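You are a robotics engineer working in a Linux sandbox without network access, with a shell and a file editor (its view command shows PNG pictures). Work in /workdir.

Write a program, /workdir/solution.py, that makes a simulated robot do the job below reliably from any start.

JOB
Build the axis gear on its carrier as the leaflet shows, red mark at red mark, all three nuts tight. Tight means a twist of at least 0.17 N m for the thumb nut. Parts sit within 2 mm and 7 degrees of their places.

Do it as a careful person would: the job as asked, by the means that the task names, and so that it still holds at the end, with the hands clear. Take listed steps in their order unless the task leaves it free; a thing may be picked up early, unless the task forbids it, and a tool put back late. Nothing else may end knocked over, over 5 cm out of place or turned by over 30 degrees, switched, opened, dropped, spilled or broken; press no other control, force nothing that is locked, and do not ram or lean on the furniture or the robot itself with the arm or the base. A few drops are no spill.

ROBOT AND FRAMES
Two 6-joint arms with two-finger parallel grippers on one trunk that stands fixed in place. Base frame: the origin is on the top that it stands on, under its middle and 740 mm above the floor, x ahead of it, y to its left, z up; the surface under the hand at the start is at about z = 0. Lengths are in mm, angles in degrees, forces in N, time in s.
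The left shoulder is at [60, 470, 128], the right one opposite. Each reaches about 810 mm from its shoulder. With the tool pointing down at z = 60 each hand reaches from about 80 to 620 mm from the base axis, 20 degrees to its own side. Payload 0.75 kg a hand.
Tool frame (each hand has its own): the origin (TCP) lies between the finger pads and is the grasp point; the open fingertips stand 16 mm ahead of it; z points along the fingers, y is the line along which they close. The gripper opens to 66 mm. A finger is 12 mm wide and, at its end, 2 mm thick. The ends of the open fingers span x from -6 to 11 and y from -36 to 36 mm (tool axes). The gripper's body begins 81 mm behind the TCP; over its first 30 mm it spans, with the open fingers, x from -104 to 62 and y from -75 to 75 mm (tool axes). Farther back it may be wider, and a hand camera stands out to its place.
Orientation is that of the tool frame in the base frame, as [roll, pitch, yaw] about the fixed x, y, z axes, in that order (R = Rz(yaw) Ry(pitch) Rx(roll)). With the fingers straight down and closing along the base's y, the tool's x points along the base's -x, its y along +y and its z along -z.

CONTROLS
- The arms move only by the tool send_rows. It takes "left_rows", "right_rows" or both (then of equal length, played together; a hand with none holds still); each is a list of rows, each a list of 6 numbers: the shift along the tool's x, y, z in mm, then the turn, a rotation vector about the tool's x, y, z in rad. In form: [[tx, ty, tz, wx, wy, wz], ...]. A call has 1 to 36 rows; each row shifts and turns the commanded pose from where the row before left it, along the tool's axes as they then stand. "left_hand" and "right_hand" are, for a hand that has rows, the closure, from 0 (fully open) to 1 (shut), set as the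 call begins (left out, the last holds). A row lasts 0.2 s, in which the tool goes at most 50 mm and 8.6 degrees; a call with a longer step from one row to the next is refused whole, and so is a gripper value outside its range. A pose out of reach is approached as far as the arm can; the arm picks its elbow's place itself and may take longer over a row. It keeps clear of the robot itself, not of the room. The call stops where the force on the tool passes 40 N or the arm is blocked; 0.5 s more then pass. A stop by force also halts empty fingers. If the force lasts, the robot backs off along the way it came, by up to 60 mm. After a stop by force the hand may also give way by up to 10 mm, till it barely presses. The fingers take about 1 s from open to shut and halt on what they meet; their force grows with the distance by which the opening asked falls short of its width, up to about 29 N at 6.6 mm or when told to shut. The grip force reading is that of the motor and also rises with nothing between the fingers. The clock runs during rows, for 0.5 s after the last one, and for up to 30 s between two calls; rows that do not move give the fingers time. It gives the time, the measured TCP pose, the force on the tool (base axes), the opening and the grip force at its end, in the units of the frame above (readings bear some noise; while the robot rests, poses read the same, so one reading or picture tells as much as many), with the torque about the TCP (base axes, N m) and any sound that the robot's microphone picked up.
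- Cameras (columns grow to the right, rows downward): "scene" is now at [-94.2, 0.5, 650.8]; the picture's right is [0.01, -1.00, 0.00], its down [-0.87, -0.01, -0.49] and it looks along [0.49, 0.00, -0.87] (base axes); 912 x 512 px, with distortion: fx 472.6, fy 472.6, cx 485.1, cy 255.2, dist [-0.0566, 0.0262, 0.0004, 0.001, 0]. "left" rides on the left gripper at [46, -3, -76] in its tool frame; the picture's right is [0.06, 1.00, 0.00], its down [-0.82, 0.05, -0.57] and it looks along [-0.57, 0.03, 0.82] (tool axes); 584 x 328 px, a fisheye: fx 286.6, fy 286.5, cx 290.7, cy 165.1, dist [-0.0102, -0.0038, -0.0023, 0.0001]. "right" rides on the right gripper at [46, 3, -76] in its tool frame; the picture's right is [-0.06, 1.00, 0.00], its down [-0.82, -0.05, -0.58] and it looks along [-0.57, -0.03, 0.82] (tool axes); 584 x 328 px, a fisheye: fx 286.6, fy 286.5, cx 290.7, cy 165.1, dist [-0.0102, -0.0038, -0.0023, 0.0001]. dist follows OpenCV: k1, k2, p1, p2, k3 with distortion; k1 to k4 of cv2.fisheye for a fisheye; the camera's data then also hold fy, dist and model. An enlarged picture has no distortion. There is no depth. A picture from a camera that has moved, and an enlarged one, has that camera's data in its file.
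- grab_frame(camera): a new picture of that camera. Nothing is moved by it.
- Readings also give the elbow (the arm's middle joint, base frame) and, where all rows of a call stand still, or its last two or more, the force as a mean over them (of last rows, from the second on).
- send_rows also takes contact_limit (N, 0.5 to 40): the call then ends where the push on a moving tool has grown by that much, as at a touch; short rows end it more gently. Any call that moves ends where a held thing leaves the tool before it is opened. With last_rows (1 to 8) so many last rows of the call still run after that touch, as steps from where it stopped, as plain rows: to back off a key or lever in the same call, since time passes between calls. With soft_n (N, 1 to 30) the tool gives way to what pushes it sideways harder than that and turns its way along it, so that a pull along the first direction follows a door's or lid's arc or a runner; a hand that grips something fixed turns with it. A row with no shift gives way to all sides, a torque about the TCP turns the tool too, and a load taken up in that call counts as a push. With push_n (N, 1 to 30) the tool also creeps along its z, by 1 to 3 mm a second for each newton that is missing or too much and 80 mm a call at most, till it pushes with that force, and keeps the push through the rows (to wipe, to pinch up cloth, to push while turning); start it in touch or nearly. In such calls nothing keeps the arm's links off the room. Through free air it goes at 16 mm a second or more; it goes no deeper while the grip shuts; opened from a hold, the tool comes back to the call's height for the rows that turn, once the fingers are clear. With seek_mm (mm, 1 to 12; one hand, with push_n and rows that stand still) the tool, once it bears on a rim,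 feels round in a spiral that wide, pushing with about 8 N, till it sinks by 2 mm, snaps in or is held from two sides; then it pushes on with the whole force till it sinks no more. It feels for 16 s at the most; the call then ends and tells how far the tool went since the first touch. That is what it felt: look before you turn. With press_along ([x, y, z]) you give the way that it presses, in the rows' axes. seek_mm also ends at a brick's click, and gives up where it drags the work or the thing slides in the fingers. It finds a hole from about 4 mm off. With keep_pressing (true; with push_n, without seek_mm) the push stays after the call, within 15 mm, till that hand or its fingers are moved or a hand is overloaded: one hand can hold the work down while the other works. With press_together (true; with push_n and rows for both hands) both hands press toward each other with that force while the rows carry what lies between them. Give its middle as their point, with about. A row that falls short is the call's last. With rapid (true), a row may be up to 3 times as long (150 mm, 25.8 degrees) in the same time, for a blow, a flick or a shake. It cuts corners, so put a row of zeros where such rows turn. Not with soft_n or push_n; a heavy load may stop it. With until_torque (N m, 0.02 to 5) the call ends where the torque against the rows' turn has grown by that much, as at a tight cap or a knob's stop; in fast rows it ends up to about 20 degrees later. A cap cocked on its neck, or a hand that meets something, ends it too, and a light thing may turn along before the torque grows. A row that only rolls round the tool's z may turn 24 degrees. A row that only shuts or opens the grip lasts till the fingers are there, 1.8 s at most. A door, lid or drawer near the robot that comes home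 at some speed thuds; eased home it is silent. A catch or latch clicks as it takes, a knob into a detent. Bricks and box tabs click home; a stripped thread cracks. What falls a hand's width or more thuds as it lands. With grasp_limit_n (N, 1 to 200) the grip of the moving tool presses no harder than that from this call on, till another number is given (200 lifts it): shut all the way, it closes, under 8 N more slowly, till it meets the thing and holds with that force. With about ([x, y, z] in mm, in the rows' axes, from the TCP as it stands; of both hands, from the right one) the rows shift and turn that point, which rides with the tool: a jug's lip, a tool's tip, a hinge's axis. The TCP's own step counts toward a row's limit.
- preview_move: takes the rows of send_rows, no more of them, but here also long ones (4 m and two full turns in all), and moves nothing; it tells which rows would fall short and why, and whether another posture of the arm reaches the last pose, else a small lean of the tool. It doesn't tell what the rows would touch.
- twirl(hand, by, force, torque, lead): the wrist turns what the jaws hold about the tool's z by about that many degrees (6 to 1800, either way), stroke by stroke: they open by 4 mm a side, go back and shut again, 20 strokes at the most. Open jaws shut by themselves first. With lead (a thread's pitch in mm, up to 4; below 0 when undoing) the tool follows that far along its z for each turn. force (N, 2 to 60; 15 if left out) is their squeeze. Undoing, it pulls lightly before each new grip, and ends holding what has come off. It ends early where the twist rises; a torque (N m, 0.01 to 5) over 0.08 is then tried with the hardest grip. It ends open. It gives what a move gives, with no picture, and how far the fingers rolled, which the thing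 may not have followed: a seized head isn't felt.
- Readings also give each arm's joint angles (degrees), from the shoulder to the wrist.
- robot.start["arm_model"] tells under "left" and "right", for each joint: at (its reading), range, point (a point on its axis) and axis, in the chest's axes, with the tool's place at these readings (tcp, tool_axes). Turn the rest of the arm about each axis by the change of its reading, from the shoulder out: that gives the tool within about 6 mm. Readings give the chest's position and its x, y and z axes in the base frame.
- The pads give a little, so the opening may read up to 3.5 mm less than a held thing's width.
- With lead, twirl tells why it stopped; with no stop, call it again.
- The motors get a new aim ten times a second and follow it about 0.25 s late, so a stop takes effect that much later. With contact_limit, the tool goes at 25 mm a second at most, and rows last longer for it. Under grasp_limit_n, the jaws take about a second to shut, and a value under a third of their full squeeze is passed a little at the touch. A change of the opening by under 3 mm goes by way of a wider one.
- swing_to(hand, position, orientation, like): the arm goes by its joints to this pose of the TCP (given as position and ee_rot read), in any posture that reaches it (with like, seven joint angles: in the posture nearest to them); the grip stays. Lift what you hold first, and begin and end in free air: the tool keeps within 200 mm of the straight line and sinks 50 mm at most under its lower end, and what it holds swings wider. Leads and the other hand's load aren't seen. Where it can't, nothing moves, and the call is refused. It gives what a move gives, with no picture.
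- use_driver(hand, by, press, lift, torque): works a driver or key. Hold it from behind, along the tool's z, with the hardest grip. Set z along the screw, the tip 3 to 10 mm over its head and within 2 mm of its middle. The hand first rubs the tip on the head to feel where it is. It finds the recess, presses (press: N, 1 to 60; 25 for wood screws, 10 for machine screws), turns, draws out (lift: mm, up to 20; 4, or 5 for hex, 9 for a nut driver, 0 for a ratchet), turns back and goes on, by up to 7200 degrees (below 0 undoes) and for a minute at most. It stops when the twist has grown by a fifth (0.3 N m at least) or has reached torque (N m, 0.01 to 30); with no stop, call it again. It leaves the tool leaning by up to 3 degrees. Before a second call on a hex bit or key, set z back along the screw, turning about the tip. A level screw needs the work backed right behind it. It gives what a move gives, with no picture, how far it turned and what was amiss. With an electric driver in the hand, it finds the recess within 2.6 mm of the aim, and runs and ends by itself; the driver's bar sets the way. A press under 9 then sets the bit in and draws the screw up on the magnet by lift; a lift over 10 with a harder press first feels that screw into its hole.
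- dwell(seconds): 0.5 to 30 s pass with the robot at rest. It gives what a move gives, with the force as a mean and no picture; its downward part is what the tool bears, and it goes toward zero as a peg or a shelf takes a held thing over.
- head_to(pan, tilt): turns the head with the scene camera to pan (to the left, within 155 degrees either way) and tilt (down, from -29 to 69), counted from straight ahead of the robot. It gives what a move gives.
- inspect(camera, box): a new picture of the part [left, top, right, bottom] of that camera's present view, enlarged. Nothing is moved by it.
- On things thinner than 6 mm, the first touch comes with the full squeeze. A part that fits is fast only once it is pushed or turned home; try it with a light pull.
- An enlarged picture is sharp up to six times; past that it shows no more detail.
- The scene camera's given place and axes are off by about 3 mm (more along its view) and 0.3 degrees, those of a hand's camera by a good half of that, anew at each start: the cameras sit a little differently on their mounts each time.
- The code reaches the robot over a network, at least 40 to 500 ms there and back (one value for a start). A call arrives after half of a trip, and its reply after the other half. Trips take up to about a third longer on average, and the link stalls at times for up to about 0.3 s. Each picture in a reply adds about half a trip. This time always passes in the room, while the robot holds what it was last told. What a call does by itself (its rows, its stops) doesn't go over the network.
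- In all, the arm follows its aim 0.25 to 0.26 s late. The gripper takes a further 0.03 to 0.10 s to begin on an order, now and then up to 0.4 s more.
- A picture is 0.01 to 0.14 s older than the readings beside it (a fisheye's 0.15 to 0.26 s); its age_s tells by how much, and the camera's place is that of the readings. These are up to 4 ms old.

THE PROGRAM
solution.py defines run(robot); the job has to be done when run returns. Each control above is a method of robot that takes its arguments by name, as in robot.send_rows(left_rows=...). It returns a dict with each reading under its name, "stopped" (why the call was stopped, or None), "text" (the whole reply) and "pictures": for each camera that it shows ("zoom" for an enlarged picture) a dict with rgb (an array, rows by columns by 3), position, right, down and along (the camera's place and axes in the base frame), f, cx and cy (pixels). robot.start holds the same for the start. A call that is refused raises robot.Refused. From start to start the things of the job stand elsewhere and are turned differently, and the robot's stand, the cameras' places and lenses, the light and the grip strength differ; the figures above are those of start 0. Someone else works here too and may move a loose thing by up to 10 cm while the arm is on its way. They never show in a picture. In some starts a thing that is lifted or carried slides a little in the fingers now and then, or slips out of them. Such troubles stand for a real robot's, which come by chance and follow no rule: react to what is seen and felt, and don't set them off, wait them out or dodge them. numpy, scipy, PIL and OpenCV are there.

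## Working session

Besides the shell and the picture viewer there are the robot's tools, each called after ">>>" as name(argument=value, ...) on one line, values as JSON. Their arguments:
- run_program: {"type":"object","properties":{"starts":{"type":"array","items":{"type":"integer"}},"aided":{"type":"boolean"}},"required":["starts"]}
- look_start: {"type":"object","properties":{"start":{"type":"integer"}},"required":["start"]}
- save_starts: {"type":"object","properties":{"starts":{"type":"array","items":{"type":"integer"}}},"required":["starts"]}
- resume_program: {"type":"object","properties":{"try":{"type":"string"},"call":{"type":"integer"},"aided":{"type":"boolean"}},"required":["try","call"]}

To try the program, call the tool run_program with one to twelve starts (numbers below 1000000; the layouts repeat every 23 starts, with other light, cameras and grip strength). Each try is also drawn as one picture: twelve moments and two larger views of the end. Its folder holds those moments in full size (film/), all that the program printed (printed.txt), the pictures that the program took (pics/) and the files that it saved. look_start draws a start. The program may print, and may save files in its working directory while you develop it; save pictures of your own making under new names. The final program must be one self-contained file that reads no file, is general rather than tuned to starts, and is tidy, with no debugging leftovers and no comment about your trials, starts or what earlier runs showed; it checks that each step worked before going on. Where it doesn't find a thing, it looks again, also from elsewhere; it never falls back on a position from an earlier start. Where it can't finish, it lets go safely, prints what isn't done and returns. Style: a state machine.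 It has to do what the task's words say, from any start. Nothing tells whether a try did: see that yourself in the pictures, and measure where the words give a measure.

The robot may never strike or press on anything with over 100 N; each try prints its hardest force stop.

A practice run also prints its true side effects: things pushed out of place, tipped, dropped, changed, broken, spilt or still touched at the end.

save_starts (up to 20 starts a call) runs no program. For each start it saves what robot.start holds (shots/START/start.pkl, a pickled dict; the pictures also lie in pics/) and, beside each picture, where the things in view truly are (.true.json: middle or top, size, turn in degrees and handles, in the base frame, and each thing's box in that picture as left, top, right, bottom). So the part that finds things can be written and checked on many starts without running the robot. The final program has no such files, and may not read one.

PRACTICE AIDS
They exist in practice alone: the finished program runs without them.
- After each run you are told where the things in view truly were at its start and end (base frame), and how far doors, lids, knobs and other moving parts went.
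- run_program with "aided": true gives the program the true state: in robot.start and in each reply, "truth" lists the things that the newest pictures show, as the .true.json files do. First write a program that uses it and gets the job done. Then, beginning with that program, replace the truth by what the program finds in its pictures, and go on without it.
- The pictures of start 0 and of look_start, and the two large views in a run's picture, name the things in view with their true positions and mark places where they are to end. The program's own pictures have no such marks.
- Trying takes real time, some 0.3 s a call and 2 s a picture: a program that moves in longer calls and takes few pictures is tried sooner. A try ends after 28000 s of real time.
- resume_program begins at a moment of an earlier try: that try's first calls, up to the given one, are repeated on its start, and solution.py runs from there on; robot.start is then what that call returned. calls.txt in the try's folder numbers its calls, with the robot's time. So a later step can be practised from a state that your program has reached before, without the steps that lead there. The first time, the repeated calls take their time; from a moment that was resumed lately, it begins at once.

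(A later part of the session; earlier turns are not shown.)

>>> run_program(starts=[1,4,6,10])

```text
start 1: the program ran to its end; ended at 583 s after 311 calls; force stops 0; side effects: none; picture: runs/018_start1/film.png
truly, at the start (base frame, mm): pin ring middle [193.0, 273.0, 13.0], turned 95.0 degrees; gold cam middle [140.0, 120.0, 5.0], turned 96.0 degrees; blue disc middle [282.0, 463.0, 5.0], turned 27.0 degrees; black cam middle [464.0, 166.0, 5.0], turned 16.0 degrees; red disc middle [474.0, 395.0, 5.0], turned 81.0 degrees; ring pin middle [204.0, 17.0, 24.0], turned 24.0 degrees; ring pin middle [415.0, -257.0, 24.0], turned -58.0 degrees; ring pin middle [181.0, 73.0, 24.0], turned 60.0 degrees; ring pin middle [196.0, -337.0, 24.0], turned -132.0 degrees; ring pin middle [456.0, -202.0, 24.0], turned -95.0 degrees; ring pin middle [427.0, 70.0, 24.0], turned 114.0 degrees; ring pin middle [172.0, -262.0, 24.0], turned -95.0 degrees; roller sleeve middle [352.0, -300.0, 17.0], turned -7.0 degrees; roller sleeve middle [104.0, -153.0, 17.0], turned 44.0 degrees; roller sleeve middle [123.0, 35.0, 17.0], turned 97.0 degrees; carrier cover middle [284.0, -385.0, 11.0], turned -161.0 degrees
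truly, at the end (base frame, mm): pin ring middle [193.0, 273.0, 13.0], turned 95.0 degrees; gold cam middle [140.0, 120.0, 5.0], turned 96.0 degrees; blue disc middle [282.0, 463.0, 5.0], turned 27.0 degrees; black cam middle [464.0, 166.0, 5.0], turned 16.0 degrees; red disc middle [474.0, 395.0, 5.0], turned 81.0 degrees; ring pin middle [204.0, 17.0, 24.0], turned 24.0 degrees; ring pin middle [415.0, -257.0, 24.0], turned -58.0 degrees; ring pin middle [181.0, 73.0, 24.0], turned 60.0 degrees; ring pin middle [196.0, -337.0, 24.0], turned -132.0 degrees; ring pin middle [456.0, -202.0, 24.0], turned -95.0 degrees; ring pin middle [427.0, 70.0, 24.0], turned 114.0 degrees; ring pin middle [172.0, -262.0, 24.0], turned -95.0 degrees; roller sleeve middle [291.0, 46.0, 49.0], turned 26.0 degrees; roller sleeve middle [291.0, 94.0, 49.0], turned 75.0 degrees; roller sleeve middle [333.0, 70.0, 49.0], turned 146.0 degrees; carrier cover middle [301.0, 76.0, 77.0], turned 30.0 degrees
calls 311 real 654 s left 0

start 4: the program ran to its end; ended at 629 s after 321 calls; force stops 0; side effects: none; picture: runs/018_start4/film.png
truly, at the start (base frame, mm): pin ring middle [89.0, 275.0, 13.0], turned 96.0 degrees; gold cam middle [97.0, -50.0, 5.0], turned 161.0 degrees; blue disc middle [229.0, 420.0, 5.0], turned -5.0 degrees; black cam middle [278.0, 212.0, 5.0], turned -122.0 degrees; red disc middle [377.0, 435.0, 5.0], turned 138.0 degrees; ring pin middle [214.0, 268.0, 24.0], turned -36.0 degrees; ring pin middle [376.0, -282.0, 24.0], turned -123.0 degrees; ring pin middle [442.0, 25.0, 24.0], turned -90.0 degrees; ring pin middle [196.0, 191.0, 24.0], turned 145.0 degrees; ring pin middle [102.0, -206.0, 24.0], turned 118.0 degrees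; ring pin middle [86.0, 67.0, 24.0], turned 42.0 degrees; ring pin middle [328.0, -91.0, 24.0], turned -28.0 degrees; roller sleeve middle [383.0, 133.0, 17.0], turned 78.0 degrees; roller sleeve middle [88.0, 130.0, 17.0], turned 125.0 degrees; roller sleeve middle [306.0, -323.0, 17.0], turned 116.0 degrees; carrier cover middle [411.0, -186.0, 11.0], turned -56.0 degrees
truly, at the end (base frame, mm): pin ring middle [89.0, 275.0, 13.0], turned 96.0 degrees; gold cam middle [97.0, -50.0, 5.0], turned 161.0 degrees; blue disc middle [229.0, 420.0, 5.0], turned -5.0 degrees; black cam middle [278.0, 212.0, 5.0], turned -122.0 degrees; red disc middle [377.0, 435.0, 5.0], turned 138.0 degrees; ring pin middle [214.0, 268.0, 24.0], turned -36.0 degrees; ring pin middle [376.0, -282.0, 24.0], turned -123.0 degrees; ring pin middle [442.0, 25.0, 24.0], turned -90.0 degrees; ring pin middle [196.0, 191.0, 24.0], turned 145.0 degrees; ring pin middle [102.0, -206.0, 24.0], turned 118.0 degrees; ring pin middle [86.0, 67.0, 24.0], turned 42.0 degrees; ring pin middle [328.0, -91.0, 24.0], turned -28.0 degrees; roller sleeve middle [283.0, 70.0, 49.0], turned 78.0 degrees; roller sleeve middle [241.0, 95.0, 49.0], turned 140.0 degrees; roller sleeve middle [241.0, 46.0, 49.0], turned 164.0 degrees; carrier cover middle [262.0, 70.0, 77.0], turned -90.0 degrees
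calls 321 real 705 s left 0

start 6: the program ran to its end; ended at 588 s after 317 calls; force stops 0; side effects: none; picture: runs/018_start6/film.png
truly, at the start (base frame, mm): pin ring middle [163.0, 66.0, 13.0], turned 171.0 degrees; gold cam middle [391.0, 61.0, 5.0], turned 74.0 degrees; blue disc middle [163.0, 286.0, 5.0], turned 64.0 degrees; black cam middle [318.0, 53.0, 5.0], turned 164.0 degrees; red disc middle [386.0, 265.0, 5.0], turned -24.0 degrees; ring pin middle [550.0, -352.0, 24.0], turned 2.0 degrees; ring pin middle [375.0, -205.0, 24.0], turned 3.0 degrees; ring pin middle [136.0, -102.0, 24.0], turned -178.0 degrees; ring pin middle [426.0, -443.0, 24.0], turned -12.0 degrees; ring pin middle [177.0, -123.0, 24.0], turned -162.0 degrees; ring pin middle [447.0, -31.0, 24.0], turned -96.0 degrees; ring pin middle [446.0, -364.0, 24.0], turned 128.0 degrees; roller sleeve middle [384.0, -389.0, 17.0], turned -18.0 degrees; roller sleeve middle [373.0, -285.0, 17.0], turned -58.0 degrees; roller sleeve middle [132.0, -264.0, 17.0], turned -27.0 degrees; carrier cover middle [431.0, -282.0, 11.0], turned -92.0 degrees
truly, at the end (base frame, mm): pin ring middle [163.0, 66.0, 13.0], turned 171.0 degrees; gold cam middle [391.0, 61.0, 5.0], turned 74.0 degrees; blue disc middle [163.0, 286.0, 5.0], turned 64.0 degrees; black cam middle [318.0, 53.0, 5.0], turned 164.0 degrees; red disc middle [386.0, 265.0, 5.0], turned -24.0 degrees; ring pin middle [550.0, -352.0, 24.0], turned 2.0 degrees; ring pin middle [375.0, -205.0, 24.0], turned 3.0 degrees; ring pin middle [136.0, -102.0, 24.0], turned -178.0 degrees; ring pin middle [426.0, -443.0, 24.0], turned -12.0 degrees; ring pin middle [177.0, -123.0, 24.0], turned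 -162.0 degrees; ring pin middle [447.0, -31.0, 24.0], turned -96.0 degrees; ring pin middle [446.0, -364.0, 24.0], turned 128.0 degrees; roller sleeve middle [291.0, -104.0, 49.0], turned 27.0 degrees; roller sleeve middle [333.0, -80.0, 49.0], turned -42.0 degrees; roller sleeve middle [291.0, -56.0, 49.0], turned -27.0 degrees; carrier cover middle [312.0, -80.0, 77.0], turned -91.0 degrees
calls 317 real 652 s left 0

start 10: the program ran to its end; ended at 663 s after 292 calls; force stops 0; side effects: none; picture: runs/018_start10/film.png
truly, at the start (base frame, mm): pin ring middle [329.0, 184.0, 13.0], turned -81.0 degrees; gold cam middle [148.0, -74.0, 5.0], turned 3.0 degrees; blue disc middle [67.0, 148.0, 5.0], turned -174.0 degrees; black cam middle [170.0, 171.0, 5.0], turned 30.0 degrees; red disc middle [302.0, 378.0, 5.0], turned -2.0 degrees; ring pin middle [240.0, -120.0, 24.0], turned 147.0 degrees; ring pin middle [386.0, -353.0, 24.0], turned 63.0 degrees; ring pin middle [180.0, -317.0, 24.0], turned 151.0 degrees; ring pin middle [376.0, -153.0, 24.0], turned 32.0 degrees; ring pin middle [367.0, -201.0, 24.0], turned 20.0 degrees; ring pin middle [175.0, -126.0, 24.0], turned -119.0 degrees; ring pin middle [430.0, -412.0, 24.0], turned 11.0 degrees; roller sleeve middle [424.0, -167.0, 17.0], turned -123.0 degrees; roller sleeve middle [173.0, 37.0, 17.0], turned 149.0 degrees; roller sleeve middle [477.0, -40.0, 17.0], turned 26.0 degrees; carrier cover middle [469.0, -322.0, 11.0], turned 21.0 degrees
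truly, at the end (base frame, mm): pin ring middle [329.0, 184.0, 13.0], turned -81.0 degrees; gold cam middle [148.0, -74.0, 5.0], turned 3.0 degrees; blue disc middle [67.0, 148.0, 5.0], turned -174.0 degrees; black cam middle [170.0, 171.0, 5.0], turned 30.0 degrees; red disc middle [302.0, 378.0, 5.0], turned -2.0 degrees; ring pin middle [240.0, -120.0, 24.0], turned 147.0 degrees; ring pin middle [386.0, -353.0, 24.0], turned 63.0 degrees; ring pin middle [180.0, -317.0, 24.0], turned 151.0 degrees; ring pin middle [376.0, -153.0, 24.0], turned 32.0 degrees; ring pin middle [367.0, -201.0, 24.0], turned 20.0 degrees; ring pin middle [175.0, -126.0, 24.0], turned -119.0 degrees; ring pin middle [430.0, -412.0, 24.0], turned 11.0 degrees; roller sleeve middle [291.0, -54.0, 49.0], turned -109.0 degrees; roller sleeve middle [291.0, -5.0, 49.0], turned 151.0 degrees; roller sleeve middle [333.0, -30.0, 49.0], turned 13.0 degrees; carrier cover middle [301.0, -23.0, 77.0], turned 30.0 degrees
calls 292 real 702 s left 0
```

```bash
cd /workdir/runs; for s in 1 4 6 10; do echo "--- $s"; grep -E "TWISTS|LADDER|EXP|STUD|PRINT|SEAT thumb" 018_start$s/trace.txt | cut -c1-150; grep -E "grip 0 -> 2[01]" 018_start$s/trace.txt | tail -1;  echo FORWARD $(grep FORWARD 018_start$s/trace.txt | awk '{print $5}'); echo REVERSE $(grep REVERSE 018_start$s/trace.txt | awk '{print $5}');  echo AGAIN $(grep AGAIN 018_start$s/trace.txt | awk '{print $5}'); done
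```

```text
--- 1
[143 213]   STUD True [ 0.13 -0.15  7.08]
[163 290] TWISTS [0.22] idle [0.09 0.1  0.13 0.09 0.12 0.1  0.1  0.12]
[167 293]   SEAT thumb nut [ 0.48 -0.04  0.74 -0.39  0.29  0.  ]
[181 313]   STUD True [ 0.1  -0.08  7.49]
[198 382] TWISTS [0.27] idle [0.09 0.1  0.13 0.09 0.12 0.1  0.1  0.12 0.08 0.08 0.08 0.08 0.11 0.13 0.1 ]
[248 434]   SEAT thumb nut [0.23 0.01 0.25 0.05 0.1  0.  ]
[278 487]   STUD True [-0.05 -0.33  7.38]
[302 565] TWISTS [0.18] idle [0.09 0.1  0.13 0.09 0.12 0.1  0.1  0.12 0.08 0.08 0.08 0.08 0.11 0.13 0.1  0.09 0.1  0.1  0.08 0.13 0.12 0.14]
[306 577] LADDER 0.17 not 0.12
[310 580]   SEAT thumb nut [ 0.11 -0.02  0.19  0.09  0.21 -0.  ]
[311 582] PRINT calls 311 real 654 s left 0
[267 469]   grip 0 -> 20.3 25.6
FORWARD 0.16 0.20 0.09 0.18 0.16 0.24 0.08
REVERSE -0.23 -0.24 -0.28 -0.24 -0.29 -0.29 -0.34 -0.32 -0.29 -0.29 -0.22 -0.18 -0.24 -0.25 -0.31
AGAIN 0.25 0.29 0.33 0.29 0.25 0.19 0.21 0.27 0.27 0.31 0.26 0.23 0.35 0.34 0.36 0.27 0.23 0.25
--- 4
[145 231]   STUD True [ 0.53 -0.24  6.5 ]
[165 309] TWISTS [0.2] idle [0.09 0.11 0.12 0.1  0.11 0.16 0.15 0.1 ]
[169 312]   SEAT thumb nut [-0.11 -0.1  -0.81  0.09  0.01  0.  ]
[198 366]   STUD True [ 0.02 -0.02  7.77]
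[221 444] TWISTS [0.25] idle [0.09 0.11 0.12 0.1  0.11 0.16 0.15 0.1  0.09 0.14 0.08 0.11 0.1  0.05 0.12]
[268 494]   SEAT thumb nut [ 0.05 -0.06 -0.28  0.01  0.12  0.  ]
[285 522]   STUD True [ 0.1  -0.18  6.7 ]
[305 596] TWISTS [0.23] idle [0.09 0.11 0.12 0.1  0.11 0.16 0.15 0.1  0.09 0.14 0.08 0.11 0.1  0.05 0.12 0.1  0.08 0.09 0.08 0.09 0.09 0.07]
[309 606] LADDER 0.17 fired 0.12
[316 622] LADDER 0.21 not -0.04
[320 626]   SEAT thumb nut [-0.03 -0.11 -0.06  0.11 -0.08 -0.  ]
[321 629] PRINT calls 321 real 705 s left 0
[274 503]   grip 0 -> 20.7 23.8
FORWARD 0.16 0.27 0.20 0.11 0.21 0.24 0.14
REVERSE -0.23 -0.24 -0.33 -0.34 -0.32 -0.36 -0.31 -0.22 -0.24 -0.2 -0.18 -0.18 -0.13 -0.14 -0.11
AGAIN 0.17 0.22 0.23 0.2 0.27 0.28 0.26 0.3 0.33 0.36 0.26 0.32 0.32 0.38 0.37 0.34 0.28 0.27
--- 6
[133 195]   STUD True [0.33 0.2  6.43]
[153 269] TWISTS [0.29] idle [0.09 0.13 0.1  0.08 0.08 0.09 0.09 0.05]
[157 272]   SEAT thumb nut [-0.16 -0.09 -0.15 -0.27 -0.28 -0.  ]
[172 296]   STUD True [0.1  0.2  6.33]
[192 371] TWISTS [0.29] idle [0.09 0.13 0.1  0.08 0.08 0.09 0.09 0.05 0.1  0.12 0.06 0.07 0.06 0.07 0.11]
[242 425]   SEAT thumb nut [ 0.13  0.   -0.15  0.38 -0.52  0.  ]
[256 446]   STUD True [0.26 0.04 6.87]
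[306 570] TWISTS [0.04 0.08 0.29] idle [0.09 0.13 0.1  0.08 0.08 0.09 0.09 0.05 0.1  0.12 0.06 0.07 0.06 0.07 0.11 0.08 0.1  0.1  0.1  0.08 0.1  0.14]
[308 574] LADDER 0.17 fired 0.12
[312 582] LADDER 0.21 not 0.30
[316 585]   SEAT thumb nut [-0.2   0.25 -0.32 -0.14 -0.05 -0.  ]
[317 588] PRINT calls 317 real 652 s left 0
[247 433]   grip 0 -> 20.5 31.6
FORWARD 0.27 0.33 0.31 0.19 0.33 0.28 0.36
REVERSE -0.26 -0.41 -0.4 -0.49 -0.32 -0.35 -0.34 -0.31 -0.27 -0.27 -0.24 -0.17 -0.19 -0.14 -0.16
AGAIN 0.19 0.18 0.22 0.23 0.21 0.29 0.39 0.43 0.42 0.45 0.39 0.41 0.37 0.46 0.45 0.43 0.37 0.33
--- 10
[135 250]   STUD True [0.1  0.11 6.75]
[156 328] TWISTS [0.25] idle [0.09 0.09 0.07 0.13 0.12 0.11 0.1  0.1 ]
[160 333]   SEAT thumb nut [-0.25 -0.17  0.52 -0.24 -0.    0.  ]
[175 363]   STUD True [0.14 0.04 6.76]
[193 445] TWISTS [0.31] idle [0.09 0.09 0.07 0.13 0.12 0.11 0.1  0.1  0.1  0.1  0.06 0.1  0.1  0.12 0.12]
[245 521]   SEAT thumb nut [-0.1  -0.08 -0.3   0.01 -0.05 -0.  ]
[259 548]   STUD True [ 0.21 -0.07  6.86]
[278 630] TWISTS [0.26] idle [0.09 0.09 0.07 0.13 0.12 0.11 0.1  0.1  0.1  0.1  0.06 0.1  0.1  0.12 0.12 0.07 0.11 0.1  0.12 0.1  0.08 0.1 ]
[280 636] LADDER 0.17 fired 0.12
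[287 655] LADDER 0.21 not 0.23
[291 659]   SEAT thumb nut [-0.26  0.08 -0.44 -0.09 -0.06  0.  ]
[292 663] PRINT calls 292 real 702 s left 0
[250 531]   grip 0 -> 20.5 33.0
FORWARD 0.16 0.30 0.11 0.23 0.17 0.01 0.12
REVERSE -0.34 -0.32 -0.29 -0.35 -0.42 -0.42 -0.35 -0.31 -0.3 -0.27 -0.23 -0.21 -0.2 -0.18 -0.15
AGAIN 0.19 0.21 0.23 0.26 0.29 0.29 0.33 0.4 0.34 0.34 0.34 0.3 0.38 0.4 0.4 0.32 0.29 0.23
```

```bash
cd /workdir/runs; awk '/== screw thumb/{f=1} f' 018_start4/trace.txt | grep -v "miss \[" | cut -c1-135 | head -120
```

```text
[145 231] == screw thumb nut
[146 234]     turn pos [279.25  72.21 112.16] d [ 0.09 -1.13  2.39] q6 -154.0/-155.0 w 20.5 Fz 6.4 Tz 0.11
[147 238]     back pos [281.48  71.19 108.86] d [ 0.21 -1.91 -3.84] q6 154.3/155.0 w 31.7 Fz -0.3 Tz -0.05
[148 240]     back pos [280.94  72.89 116.38] d [-0.33 -0.2   3.68] q6 155.4/155.0 w 31.7 Fz 0.8 Tz -0.06
[149 243]     back pos [281.14  72.74 115.67] d [-0.13 -0.36  2.97] q6 155.4/155.0 w 31.7 Fz 0.3 Tz -0.05
[150 249]     turn pos [279.22  71.94 113.41] d [0.84 0.56 1.78] q6 -154.0/-155.0 w 21.1 Fz 3.9 Tz 0.12
[151 253]     back pos [281.06  73.21 109.83] d [-0.2   0.11 -1.8 ] q6 154.5/155.0 w 31.9 Fz 1.1 Tz -0.06
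[152 257]     turn pos [279.73  71.63 108.8 ] d [ 1.36  0.25 -1.75] q6 -153.8/-155.0 w 20.9 Fz 0.4 Tz 0.1
[153 261]     back pos [280.77  72.3  108.54] d [-0.5  -0.8  -2.01] q6 154.6/155.0 w 32.0 Fz -0.7 Tz -0.06
[154 266]     turn pos [279.87  71.52 106.83] d [ 1.5   0.14 -2.64] q6 -153.5/-155.0 w 20.8 Fz 1.3 Tz 0.11
[155 270]     back pos [281.07  73.5  107.82] d [-0.19  0.4  -1.65] q6 154.9/155.0 w 31.7 Fz -0.1 Tz -0.08
[156 274]     turn pos [278.95  72.01 106.6 ] d [ 0.58  0.63 -1.79] q6 -153.5/-155.0 w 21.0 Fz 1.0 Tz 0.16
[157 278]     back pos [281.18  73.1  106.95] d [-0.08  0.   -1.45] q6 155.2/155.0 w 31.8 Fz -1.1 Tz -0.1
[158 283]     turn pos [279.25  71.91 106.3 ] d [ 0.89  0.53 -1.02] q6 -153.4/-155.0 w 20.7 Fz 0.9 Tz 0.15
[159 287]     back pos [280.48  72.51 106.71] d [-0.78 -0.59 -0.61] q6 154.9/155.0 w 31.6 Fz 0.9 Tz -0.07
[160 291]     turn pos [279.17  71.91 105.04] d [ 0.81  0.53 -1.21] q6 -153.5/-155.0 w 20.9 Fz 1.0 Tz 0.1
[161 295]     back pos [282.29  73.19 107.03] d [1.03 0.09 0.3 ] q6 155.1/155.0 w 31.7 Fz 0.3 Tz -0.06
[162 302]     turn pos [278.27  72.7  106.03] d [-0.09  1.33  0.38] q6 -153.4/-155.0 w 20.6 Fz -0.5 Tz 0.3
[162 302] == tighten thumb nut
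[163 306]     back pos [281.3   73.39 107.35] d [0.04 0.29 0.62] q6 154.7/155.0 w 31.7 Fz 0.0 Tz -0.1
[164 307]     turn pos [283.41  75.37 107.11] d [0.89 2.34 0.44] q6 138.4/137.0 w 21.0 Fz -0.3 Tz 0.26
[165 309]     turn pos [285.74  75.69 107.11] d [2.03 3.13 0.51] q6 120.7/119.0 w 20.6 Fz -0.7 Tz 0.31
[165 309] TWISTS [0.2] idle [0.09 0.11 0.12 0.1  0.11 0.16 0.15 0.1 ]
[165 309] == release thumb nut
[166 310]   grip 28.8 -> 28.5 0.0
[167 311] == check thumb nut
[169 312]   look 44
[169 312]     fit base share 0.49 n 595 [ 0.67 -0.51 -0.02 -0.13  0.04 -0.04]
[169 312]     best thumb nut share 0.64 n 156 [-0.11 -0.1  -0.81  0.09  0.01  0.  ] rivals 0.27@6
[169 312]   SEAT thumb nut [-0.11 -0.1  -0.81  0.09  0.01  0.  ]
[169 312] == choose thumb nut
[169 312] == approach thumb nut right lean 0 cost 7.5 relay [120.    19.41   0.  ] thumb nut [ 250.27 -309.78    0.  ]
[173 320]   look 45
[173 320]     best thumb nut share 0.61 n 167 [ 3.16 -0.56  0.02 -0.02  0.01 -0.  ] rivals 
[173 320] == grasp thumb nut
[175 324]   grip 0 -> 20.8 23.7
[175 324] == set_down thumb nut
[178 330]   look 46
[178 330]     best thumb nut share 0.77 n 111 [ 0.63 -0.17  0.7  -0.4  -0.08  0.  ] rivals 0.34@16 0.33@12
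[180 334]   grip 33 -> 32.4 0.1
[181 336] == choose thumb nut
[181 336] == approach thumb nut left lean 0 cost 1.1  thumb nut [120.    19.41   0.  ]
[185 344]   look 47
[185 344]     best thumb nut share 0.66 n 159 [ 1.88 -0.1  -1.3  -0.01 -0.02 -0.  ] rivals 
[185 344] == grasp thumb nut
[188 350]   grip 0 -> 20.6 24.4
[188 350] == bring thumb nut
[191 355]   look 48
[191 355]     best thumb nut share 0.57 n 114 [-0.35 -0.99  0.46  1.42  3.66  0.  ] rivals 0.32@11 0.29@8 0.24@9
[191 355]     fit base share 0.55 n 599 [-0.39 -0.48 -0.07  0.04 -0.14  0.  ]
[191 355] == insert thumb nut
[195 362]   look 49
[195 362]     best thumb nut share 0.52 n 118 [-0.58 -0.19 -0.11  0.31  0.41  0.  ] rivals 0.29@9 0.33@6 0.28@4
[195 362]     fit base share 0.54 n 586 [-0.15  0.28 -0.02 -0.   -0.02  0.07]
[198 366]   look 50
[198 366]     best thumb nut share 0.53 n 114 [-0.55  0.25  0.94 -0.15  0.66  0.  ] rivals 0.33@9 0.31@3 0.38@5
[198 366]     fit base share 0.54 n 558 [ 0.26  0.04  0.21 -0.03  0.02  0.01]
[198 366]   STUD True [ 0.02 -0.02  7.77]
[198 366] == screw thumb nut
[199 370]     turn pos [237.42  96.79 111.25] d [-0.07 -0.87  2.18] q6 -154.3/-155.0 w 20.7 Fz 6.1 Tz 0.09
[200 373]     back pos [241.36  95.56 111.39] d [ 1.95 -1.76 -2.22] q6 154.0/155.0 w 31.8 Fz 0.2 Tz -0.06
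[201 376]     back pos [240.02  97.09 117.17] d [ 0.61 -0.22  3.56] q6 155.8/155.0 w 31.8 Fz 1.6 Tz -0.06
[202 378]     back pos [239.73  97.4  115.68] d [0.32 0.08 2.07] q6 155.8/155.0 w 31.8 Fz 1.4 Tz 0.03
[203 384]     turn pos [238.19  96.02 114.44] d [1.77 0.24 1.9 ] q6 -154.1/-155.0 w 20.3 Fz 5.3 Tz 0.14
[204 389]     back pos [239.33  97.07 112.07] d [-0.08 -0.24 -0.47] q6 154.4/155.0 w 32.6 Fz 0.8 Tz -0.05
[205 393]     turn pos [238.44  95.92 110.44] d [ 2.01  0.14 -1.03] q6 -153.8/-155.0 w 20.7 Fz 0.9 Tz 0.08
[206 397]     back pos [238.24  96.98 110.65] d [-1.18 -0.33 -0.81] q6 155.0/155.0 w 31.8 Fz 0.1 Tz -0.1
[207 401]     turn pos [238.54  96.11 109.23] d [ 2.11  0.34 -1.15] q6 -153.9/-155.0 w 20.6 Fz 0.9 Tz 0.11
[208 405]     back pos [239.38  97.47 109.17] d [-0.04  0.16 -1.21] q6 154.5/155.0 w 32.5 Fz 0.6 Tz -0.09
[209 409]     turn pos [237.93  96.21 108.23] d [ 1.51  0.44 -1.08] q6 -153.6/-155.0 w 20.8 Fz 1.7 Tz 0.1
[210 413]     back pos [238.26  96.88 108.15] d [-1.17 -0.43 -1.16] q6 154.5/155.0 w 31.8 Fz -0.4 Tz -0.11
[211 417]     turn pos [238.04  96.02 107.23] d [ 1.61  0.24 -1.  ] q6 -153.7/-155.0 w 21.2 Fz 0.3 Tz 0.05
[212 421]     back pos [239.48  97.27 107.15] d [ 0.05 -0.05 -1.08] q6 154.9/155.0 w 31.9 Fz -1.2 Tz -0.08
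[213 425]     turn pos [237.74  96.5  105.71] d [ 1.31  0.73 -1.45] q6 -153.7/-155.0 w 20.8 Fz -0.6 Tz 0.12
[214 429]     back pos [239.58  97.87 106.76] d [ 0.15  0.55 -0.4 ] q6 154.8/155.0 w 31.8 Fz 0.9 Tz -0.07
[215 433]     turn pos [237.15  96.79 105.33] d [ 0.71  1.02 -0.75] q6 -153.1/-155.0 w 21.0 Fz 1.0 Tz 0.25
[215 433] == tighten thumb nut
[216 437]     back pos [238.39  97.67 105.35] d [-1.04  0.35 -1.04] q6 154.7/155.0 w 31.7 Fz -1.1 Tz -0.12
[217 439]     turn pos [241.82  98.86 105.52] d [ 1.13  1.69 -0.8 ] q6 139.0/137.0 w 20.9 Fz 0.2 Tz 0.36
[218 440]     turn pos [243.94  99.75 105.52] d [ 2.09  3.11 -0.74] q6 120.6/119.0 w 21.0 Fz 0.3 Tz 0.21
[219 441]     turn pos [247.5  100.53 105.75] d [ 4.7   4.76 -0.46] q6 102.6/101.0 w 20.7 Fz 0.1 Tz 0.2
[220 443]     turn pos [250.04  98.45 106.58] d [6.61 3.8  0.44] q6 84.3/83.0 w 20.6 Fz -2.3 Tz 0.32
[221 444]     turn pos [254.16  95.69 106.56] d [10.48  2.31  0.49] q6 66.7/65.0 w 18.9 Fz -4.3 Tz 0.3
[221 444] TWISTS [0.25] idle [0.09 0.11 0.12 0.1  0.11 0.16 0.15 0.1  0.09 0.14 0.08 0.11 0.1  0.05 0.12]
[222 447]     back pos [240.62  98.74 106.58] d [1.19 1.43 0.19] q6 155.3/155.0 w 32.7 Fz -0.4 Tz -0.07
[223 448]     turn pos [241.01  99.35 106.55] d [0.87 2.07 0.2 ] q6 146.4/145.0 w 20.7 Fz 0.0 Tz 0.27
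[223 448] FORWARD 10.0 0.16
[224 449]     turn pos [242.12  98.87 106.65] d [1.28 1.75 0.33] q6 136.7/135.0 w 20.5 Fz 0.5 Tz 0.38
[224 449] FORWARD 20.0 0.27
[225 450]     turn pos [243.2   99.78 106.7 ] d [1.69 2.94 0.42] q6 127.0/125.0 w 21.0 Fz -1.6 Tz 0.31
[225 450] FORWARD 30.0 0.20
[226 452]     turn pos [245.05 100.17 106.84] d [2.93 3.71 0.59] q6 116.3/115.0 w 21.0 Fz 0.1 Tz 0.22
[226 452] FORWARD 40.0 0.11
[227 453]     turn pos [246.95 100.75 106.81] d [4.29 4.79 0.59] q6 106.8/105.0 w 20.6 Fz -1.1 Tz 0.32
[227 453] FORWARD 50.0 0.21
[228 454]     turn pos [249.29 100.45 106.92] d [6.18 5.08 0.74] q6 96.6/95.0 w 20.3 Fz 0.0 Tz 0.35
[228 454] FORWARD 60.0 0.24
[229 455]     turn pos [251.8   99.67 107.  ] d [8.35 4.95 0.85] q6 86.9/85.0 w 19.6 Fz -2.3 Tz 0.25
[229 455] FORWARD 70.0 0.14
[230 458]     back pos [240.5   97.28 108.99] d [ 1.07 -0.03  2.6 ] q6 155.1/155.0 w 31.4 Fz 0.3 Tz -0.08
[231 460]     back pos [241.6   95.07 111.52] d [-1.99  1.95  5.13] q6 61.4/60.0 w 31.4 Fz 0.7 Tz 0.08
[232 462]     turn pos [242.01  94.57 111.21] d [-1.58  1.28  4.81] q6 62.8/63.0 w 20.6 Fz 4.5 Tz -0.23
[232 462] REVERSE -3 -0.23 q6 62.8
[233 462]     turn pos [242.41  94.58 111.1 ] d [-1.17  1.11  4.69] q6 65.7/66.0 w 20.5 Fz 2.8 Tz -0.24
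[233 462] REVERSE -6 -0.24 q6 65.7
[234 463]     turn pos [242.61  94.7  110.99] d [-0.97  1.05  4.57] q6 68.8/69.0 w 20.5 Fz 1.0 Tz -0.33
[234 463] REVERSE -9 -0.33 q6 68.8
[235 464]     turn pos [242.4   94.8  110.99] d [-1.15  0.98  4.56] q6 71.8/72.0 w 20.9 Fz 1.2 Tz -0.34
[235 464] REVERSE -12 -0.34 q6 71.8
[236 465]     turn pos [242.6   94.9  110.98] d [-0.91  0.91  4.54] q6 74.9/75.0 w 20.9 Fz 2.5 Tz -0.32
[236 465] REVERSE -15 -0.32 q6 74.9
[237 466]     turn pos [242.5   94.9  110.99] d [-0.97  0.74  4.53] q6 77.4/78.0 w 20.9 Fz 0.8 Tz -0.36
[237 466] REVERSE -18 -0.36 q6 77.4
[238 467]     turn pos [242.5   95.09 110.99] d [-0.93  0.78  4.52] q6 81.0/81.0 w 20.9 Fz 3.1 Tz -0.31
[238 467] REVERSE -21 -0.31 q6 81.0
[239 468]     turn pos [242.5   95.1  110.98] d [-0.87  0.62  4.51] q6 84.3/84.0 w 20.9 Fz 3.5 Tz -0.22
[239 468] REVERSE -24 -0.22 q6 84.3
[240 469]     turn pos [242.4   95.19 110.98] d [-0.91  0.56  4.5 ] q6 87.0/87.0 w 20.9 Fz 3.9 Tz -0.24
[240 469] REVERSE -27 -0.24 q6 87.0
[241 470]     turn pos [242.39  95.21 110.97] d [-0.84  0.42  4.48] q6 90.0/90.0 w 20.9 Fz 4.1 Tz -0.2
```

```bash
cd /workdir/runs; awk '/^\[256 /{f=1} /^\[307 /{f=0} f' 018_start6/trace.txt | grep -v "miss \[" | cut -c1-135 | head -90; echo; awk '/^\[278 /{f=1} /^\[307 /{f=0} f' 018_start1/trace.txt | grep -v "miss \[" | cut -c1-135 | tail -28
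```

```text
[256 446]   look 51
[256 446]     best thumb nut share 0.59 n 111 [-0.57  0.07  0.27  0.25  0.65 -0.  ] rivals 0.26@14 0.32@9
[256 446]     fit base share 0.43 n 560 [-0.18  0.09  0.18  0.09  0.01 -0.1 ]
[256 446]   STUD True [0.26 0.04 6.87]
[256 446] == screw thumb nut
[257 448]     turn pos [ 291.34 -110.89  112.39] d [ 0.43 -0.1   1.98] q6 154.3/155.0 w 20.5 Fz 7.1 Tz 0.08
[258 452]     back pos [ 287.42 -106.46  110.38] d [-0.44  2.31 -2.22] q6 -154.0/-155.0 w 31.7 Fz 1.6 Tz -0.12
[259 454]     back pos [ 287.98 -108.12  115.63] d [0.11 0.64 3.03] q6 -155.5/-155.0 w 31.7 Fz 2.0 Tz -0.09
[260 457]     back pos [ 288.69 -107.94  116.32] d [0.83 0.83 3.72] q6 -155.6/-155.0 w 31.7 Fz 2.7 Tz -0.07
[261 459]     back pos [ 288.29 -108.21  115.64] d [0.43 0.55 3.04] q6 -155.6/-155.0 w 31.7 Fz 2.3 Tz 0.05
[262 464]     turn pos [ 291.34 -110.3   113.17] d [0.53 0.09 1.64] q6 154.2/155.0 w 20.6 Fz 8.6 Tz 0.1
[263 468]     back pos [ 288.16 -110.52  107.87] d [ 0.3  -1.76 -3.65] q6 -154.3/-155.0 w 31.7 Fz 0.4 Tz -0.05
[264 470]     back pos [ 288.57 -109.52  110.58] d [ 0.71 -0.76 -0.94] q6 -155.2/-155.0 w 31.7 Fz 1.0 Tz -0.02
[265 476]     turn pos [ 291.36 -110.71  109.27] d [ 0.54 -0.32 -1.17] q6 154.2/155.0 w 20.5 Fz 2.7 Tz 0.1
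[266 480]     back pos [ 286.81 -108.64  107.49] d [-1.06  0.11 -2.96] q6 -154.3/-155.0 w 32.8 Fz 0.6 Tz -0.07
[267 484]     turn pos [ 291.42 -113.27  105.44] d [ 0.6  -2.89 -3.93] q6 154.2/155.0 w 20.8 Fz 1.0 Tz 0.1
[268 488]     back pos [ 287.21 -109.21  105.91] d [-0.66 -0.46 -3.46] q6 -154.8/-155.0 w 31.6 Fz 0.4 Tz -0.06
[269 490]     back pos [ 287.19 -109.61  111.05] d [-0.68 -0.86  1.68] q6 -155.3/-155.0 w 31.6 Fz 1.3 Tz -0.03
[270 496]     turn pos [ 291.23 -112.07  109.89] d [ 0.41 -1.7   1.6 ] q6 153.7/155.0 w 20.4 Fz 5.2 Tz 0.08
[271 500]     back pos [ 286.89 -109.32  107.19] d [-0.97 -0.57 -1.11] q6 -155.1/-155.0 w 31.6 Fz 0.5 Tz -0.07
[272 503]   TEXT send_rows stopped in row 5 (right hand): the torque grew by the amount asked; the commanded pose is now the measured o
[272 503]     turn pos [ 286.14 -107.53  106.75] d [-4.68  2.84 -0.46] q6 -129.8/155.0 w 20.4 Fz -0.5 Tz -0.11
[272 503] == tighten thumb nut
[273 504]     back pos [ 285.56 -108.51  118.3 ] d [-0.59 -0.98 -4.45] q6 -130.4/-129.8 w 32.5 Fz -4.2 Tz -0.04
[275 508]     back pos [ 286.74 -105.54  111.63] d [-1.13  3.2   4.42] q6 -155.1/-155.0 w 32.5 Fz 2.3 Tz -0.06
[276 510]     back pos [ 286.53 -106.73  110.36] d [-1.34  2.01  3.14] q6 -155.4/-155.0 w 32.5 Fz 3.3 Tz -0.12
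[277 512]     back pos [ 286.33 -107.91  108.35] d [-1.54  0.83  1.13] q6 -155.4/-155.0 w 32.5 Fz 2.7 Tz -0.08
[278 514]     turn pos [ 287.23 -108.03  107.86] d [-0.07 -0.41  0.71] q6 -137.7/-137.0 w 20.8 Fz 1.9 Tz 0.1
[279 516]     turn pos [ 287.03 -106.82  107.85] d [-0.05 -0.46  0.76] q6 -119.7/-119.0 w 20.8 Fz 2.2 Tz 0.13
[280 517]     turn pos [ 287.06 -105.43  107.85] d [-0.22 -0.34  0.82] q6 -101.9/-101.0 w 20.8 Fz 0.8 Tz 0.1
[281 518]     turn pos [ 288.06 -104.15  107.46] d [ 0.2  -0.21  0.5 ] q6 -84.1/-83.0 w 20.8 Fz 0.2 Tz 0.11
[282 520]     turn pos [ 288.68 -103.06  107.65] d [-0.08 -0.03  0.74] q6 -66.0/-65.0 w 20.8 Fz -0.2 Tz 0.12
[283 521]     turn pos [ 290.09 -102.47  107.73] d [ 0.18 -0.03  0.88] q6 -47.8/-47.0 w 20.8 Fz 0.6 Tz 0.11
[283 521] == screw thumb nut
[284 523]     turn pos [ 291.45 -111.17  106.91] d [ 0.55 -0.95  0.77] q6 153.8/155.0 w 20.7 Fz 6.6 Tz 0.1
[285 527]     back pos [ 288.02 -109.5    99.93] d [ 0.15 -0.76 -6.33] q6 -154.7/-155.0 w 31.6 Fz -0.1 Tz -0.05
[286 529]     back pos [ 288.99 -108.42  110.56] d [1.12 0.32 4.29] q6 -155.3/-155.0 w 31.6 Fz 1.6 Tz -0.01
[287 532]     back pos [ 288.8  -108.62  109.65] d [0.93 0.12 3.38] q6 -155.3/-155.0 w 31.6 Fz 1.8 Tz -0.02
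[288 534]     back pos [ 288.01 -109.73  105.86] d [ 0.14 -0.99 -0.41] q6 -155.3/-155.0 w 31.6 Fz -0.1 Tz 0.03
[289 538]   TEXT send_rows stopped in row 13 (right hand): the torque grew by the amount asked; the commanded pose is now the measured 
[289 538]     turn pos [ 296.24 -105.16  105.03] d [ 5.42  5.2  -0.16] q6 42.6/155.0 w 20.8 Fz 1.3 Tz -0.1
[289 538] == tighten thumb nut
[290 540]     back pos [ 295.56 -105.44  116.1 ] d [-0.67 -0.28 -4.94] q6 42.1/42.6 w 31.8 Fz -3.6 Tz -0.02
[292 543]     back pos [ 287.92 -108.63  104.19] d [ 0.05  0.11 -2.08] q6 -154.5/-155.0 w 31.8 Fz 1.5 Tz -0.07
[293 545]     turn pos [ 287.63 -108.11  103.97] d [ 0.34 -0.49 -2.23] q6 -138.0/-137.0 w 20.3 Fz -0.1 Tz 0.08
[294 546]     turn pos [ 287.46 -107.14  103.85] d [ 0.37 -0.78 -2.3 ] q6 -119.9/-119.0 w 20.3 Fz 0.6 Tz 0.16
[295 548]     turn pos [ 287.48 -105.55  103.73] d [ 0.2  -0.46 -2.35] q6 -102.0/-101.0 w 20.3 Fz -0.1 Tz 0.16
[296 549]     turn pos [ 287.9  -104.35  103.56] d [ 0.04 -0.41 -2.46] q6 -84.2/-83.0 w 20.3 Fz -2.0 Tz 0.14
[297 550]     turn pos [ 288.99 -103.46  103.74] d [ 0.23 -0.44 -2.22] q6 -66.3/-65.0 w 20.3 Fz -2.6 Tz 0.16
[298 551]     turn pos [ 290.01 -102.48  103.56] d [ 0.1  -0.05 -2.33] q6 -48.2/-47.0 w 20.3 Fz -1.4 Tz 0.17
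[298 551] == screw thumb nut
[299 554]     turn pos [ 291.46 -110.88  102.94] d [ 0.56 -0.66 -2.26] q6 154.0/155.0 w 20.3 Fz 2.1 Tz 0.14
[300 558]     back pos [ 288.1  -108.22  103.91] d [ 0.23  0.52 -2.35] q6 -154.6/-155.0 w 32.1 Fz 0.2 Tz -0.06
[301 561]   TEXT send_rows stopped in row 10 (right hand): the held thing left the tool; the commanded pose is now the measured one | r
[301 561]     turn pos [286.07 -86.26 108.55] d [-4.75 24.1   3.36] q6 -33.5/155.0 w 0.0 Fz 0.1 Tz -0.07
[301 561] == tighten thumb nut
[302 563]     back pos [284.48 -87.42 118.84] d [-1.59 -1.16 -5.71] q6 -33.9/-33.4 w 32.1 Fz -3.6 Tz -0.04
[304 566]     back pos [ 280.53 -106.25  116.93] d [-7.34  2.49 10.66] q6 -154.8/-155.0 w 32.1 Fz 12.2 Tz -0.25
[305 568]     back pos [ 289.93 -108.15  108.49] d [2.06 0.59 2.22] q6 -155.6/-155.0 w 31.8 Fz 2.4 Tz -0.02
[306 570]     turn pos [ 288.94 -107.55  107.5 ] d [1.65 0.06 1.29] q6 -138.4/-137.0 w 20.5 Fz 5.3 Tz 0.38
[306 570] TWISTS [0.04 0.08 0.29] idle [0.09 0.13 0.1  0.08 0.08 0.09 0.09 0.05 0.1  0.12 0.06 0.07 0.06 0.07 0.11 0.08 0.1  0.1  0.1  

[283 506]     back pos [298.03  53.14 109.01] d [ 0.94  0.66 -2.52] q6 154.8/155.0 w 31.9 Fz 0.0 Tz -0.12
[284 510]     turn pos [292.01  51.38 108.39] d [-2.11  0.49 -2.07] q6 -153.5/-155.0 w 20.7 Fz 0.0 Tz 0.1
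[285 515]     back pos [298.11  53.24 108.53] d [ 1.02  0.77 -1.93] q6 155.3/155.0 w 31.6 Fz -1.0 Tz -0.13
[286 520]     turn pos [292.43  50.8  107.32] d [-1.69 -0.09 -2.06] q6 -153.7/-155.0 w 20.7 Fz -0.2 Tz 0.08
[287 524]     back pos [296.66  51.63 109.57] d [-0.43 -0.84  0.19] q6 154.9/155.0 w 32.2 Fz -0.4 Tz -0.06
[288 528]     turn pos [293.14  50.49 107.99] d [-0.98 -0.4  -0.32] q6 -153.7/-155.0 w 20.8 Fz -0.6 Tz 0.13
[289 531]     back pos [297.73  52.94 109.  ] d [0.64 0.46 0.69] q6 154.9/155.0 w 31.9 Fz 1.2 Tz -0.08
[290 538]     turn pos [292.93  50.78 107.7 ] d [-1.19 -0.11  0.47] q6 -154.1/-155.0 w 20.7 Fz 1.8 Tz 0.12
[291 541]     back pos [296.44  52.34 106.59] d [-0.65 -0.13 -0.64] q6 154.7/155.0 w 31.7 Fz -0.5 Tz -0.11
[292 546]     turn pos [292.74  50.59 105.5 ] d [-1.38 -0.3  -0.65] q6 -153.6/-155.0 w 20.5 Fz 1.4 Tz 0.14
[293 550]     back pos [296.97  51.77 105.28] d [-0.11 -0.7  -0.88] q6 155.2/155.0 w 32.4 Fz 1.0 Tz -0.12
[294 554]   TEXT send_rows stopped in row 12 (left hand): the torque grew by the amount asked; the commanded pose is now the measured o
[294 554]     turn pos [295.95  46.17 105.14] d [ 1.84 -4.71  0.06] q6 -22.1/-155.0 w 20.9 Fz 0.4 Tz -0.18
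[294 554] == tighten thumb nut
[295 556]     back pos [295.8   47.44 116.08] d [-0.15  1.27 -5.06] q6 -21.7/-22.1 w 31.7 Fz -3.4 Tz -0.09
[297 559]     back pos [297.65  52.67 105.17] d [ 0.56  0.21 -0.61] q6 155.1/155.0 w 31.7 Fz 1.0 Tz -0.08
[298 561]     turn pos [296.36  52.67 104.68] d [-1.98  0.33 -1.03] q6 138.4/137.0 w 20.5 Fz 1.2 Tz 0.19
[299 562]     turn pos [298.7   54.24 105.08] d [-0.81  2.42 -0.57] q6 120.3/119.0 w 20.4 Fz 0.8 Tz 0.27
[300 563]     turn pos [302.55  55.06 104.95] d [ 2.09  4.09 -0.64] q6 102.4/101.0 w 20.8 Fz -0.2 Tz 0.22
[301 564]     turn pos [306.46  53.57 105.13] d [ 5.35  3.71 -0.4 ] q6 84.6/83.0 w 19.9 Fz 0.1 Tz 0.26
[302 565]     turn pos [310.37  50.38 105.24] d [ 8.99  1.78 -0.23] q6 66.5/65.0 w 17.5 Fz -4.2 Tz 0.28
[302 565] TWISTS [0.18] idle [0.09 0.1  0.13 0.09 0.12 0.1  0.1  0.12 0.08 0.08 0.08 0.08 0.11 0.13 0.1  0.09 0.1  0.1  0.08 0.13 0.12 
[303 568]     back pos [300.37  54.25 104.38] d [ 3.28  1.78 -1.4 ] q6 155.1/155.0 w 32.4 Fz 1.2 Tz -0.07
[304 570]     back pos [298.9   54.22 108.15] d [1.81 1.75 2.37] q6 155.4/155.0 w 32.4 Fz 0.7 Tz -0.06
[305 573]     back pos [298.7   53.74 108.03] d [1.62 1.27 2.25] q6 155.5/155.0 w 32.4 Fz 1.2 Tz -0.08
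[306 577]     turn pos [299.69  54.06 108.37] d [-0.13  2.48  2.73] q6 114.2/113.0 w 20.5 Fz -0.2 Tz 0.22
[306 577] LADDER 0.17 not 0.12
[306 577] == release thumb nut
```

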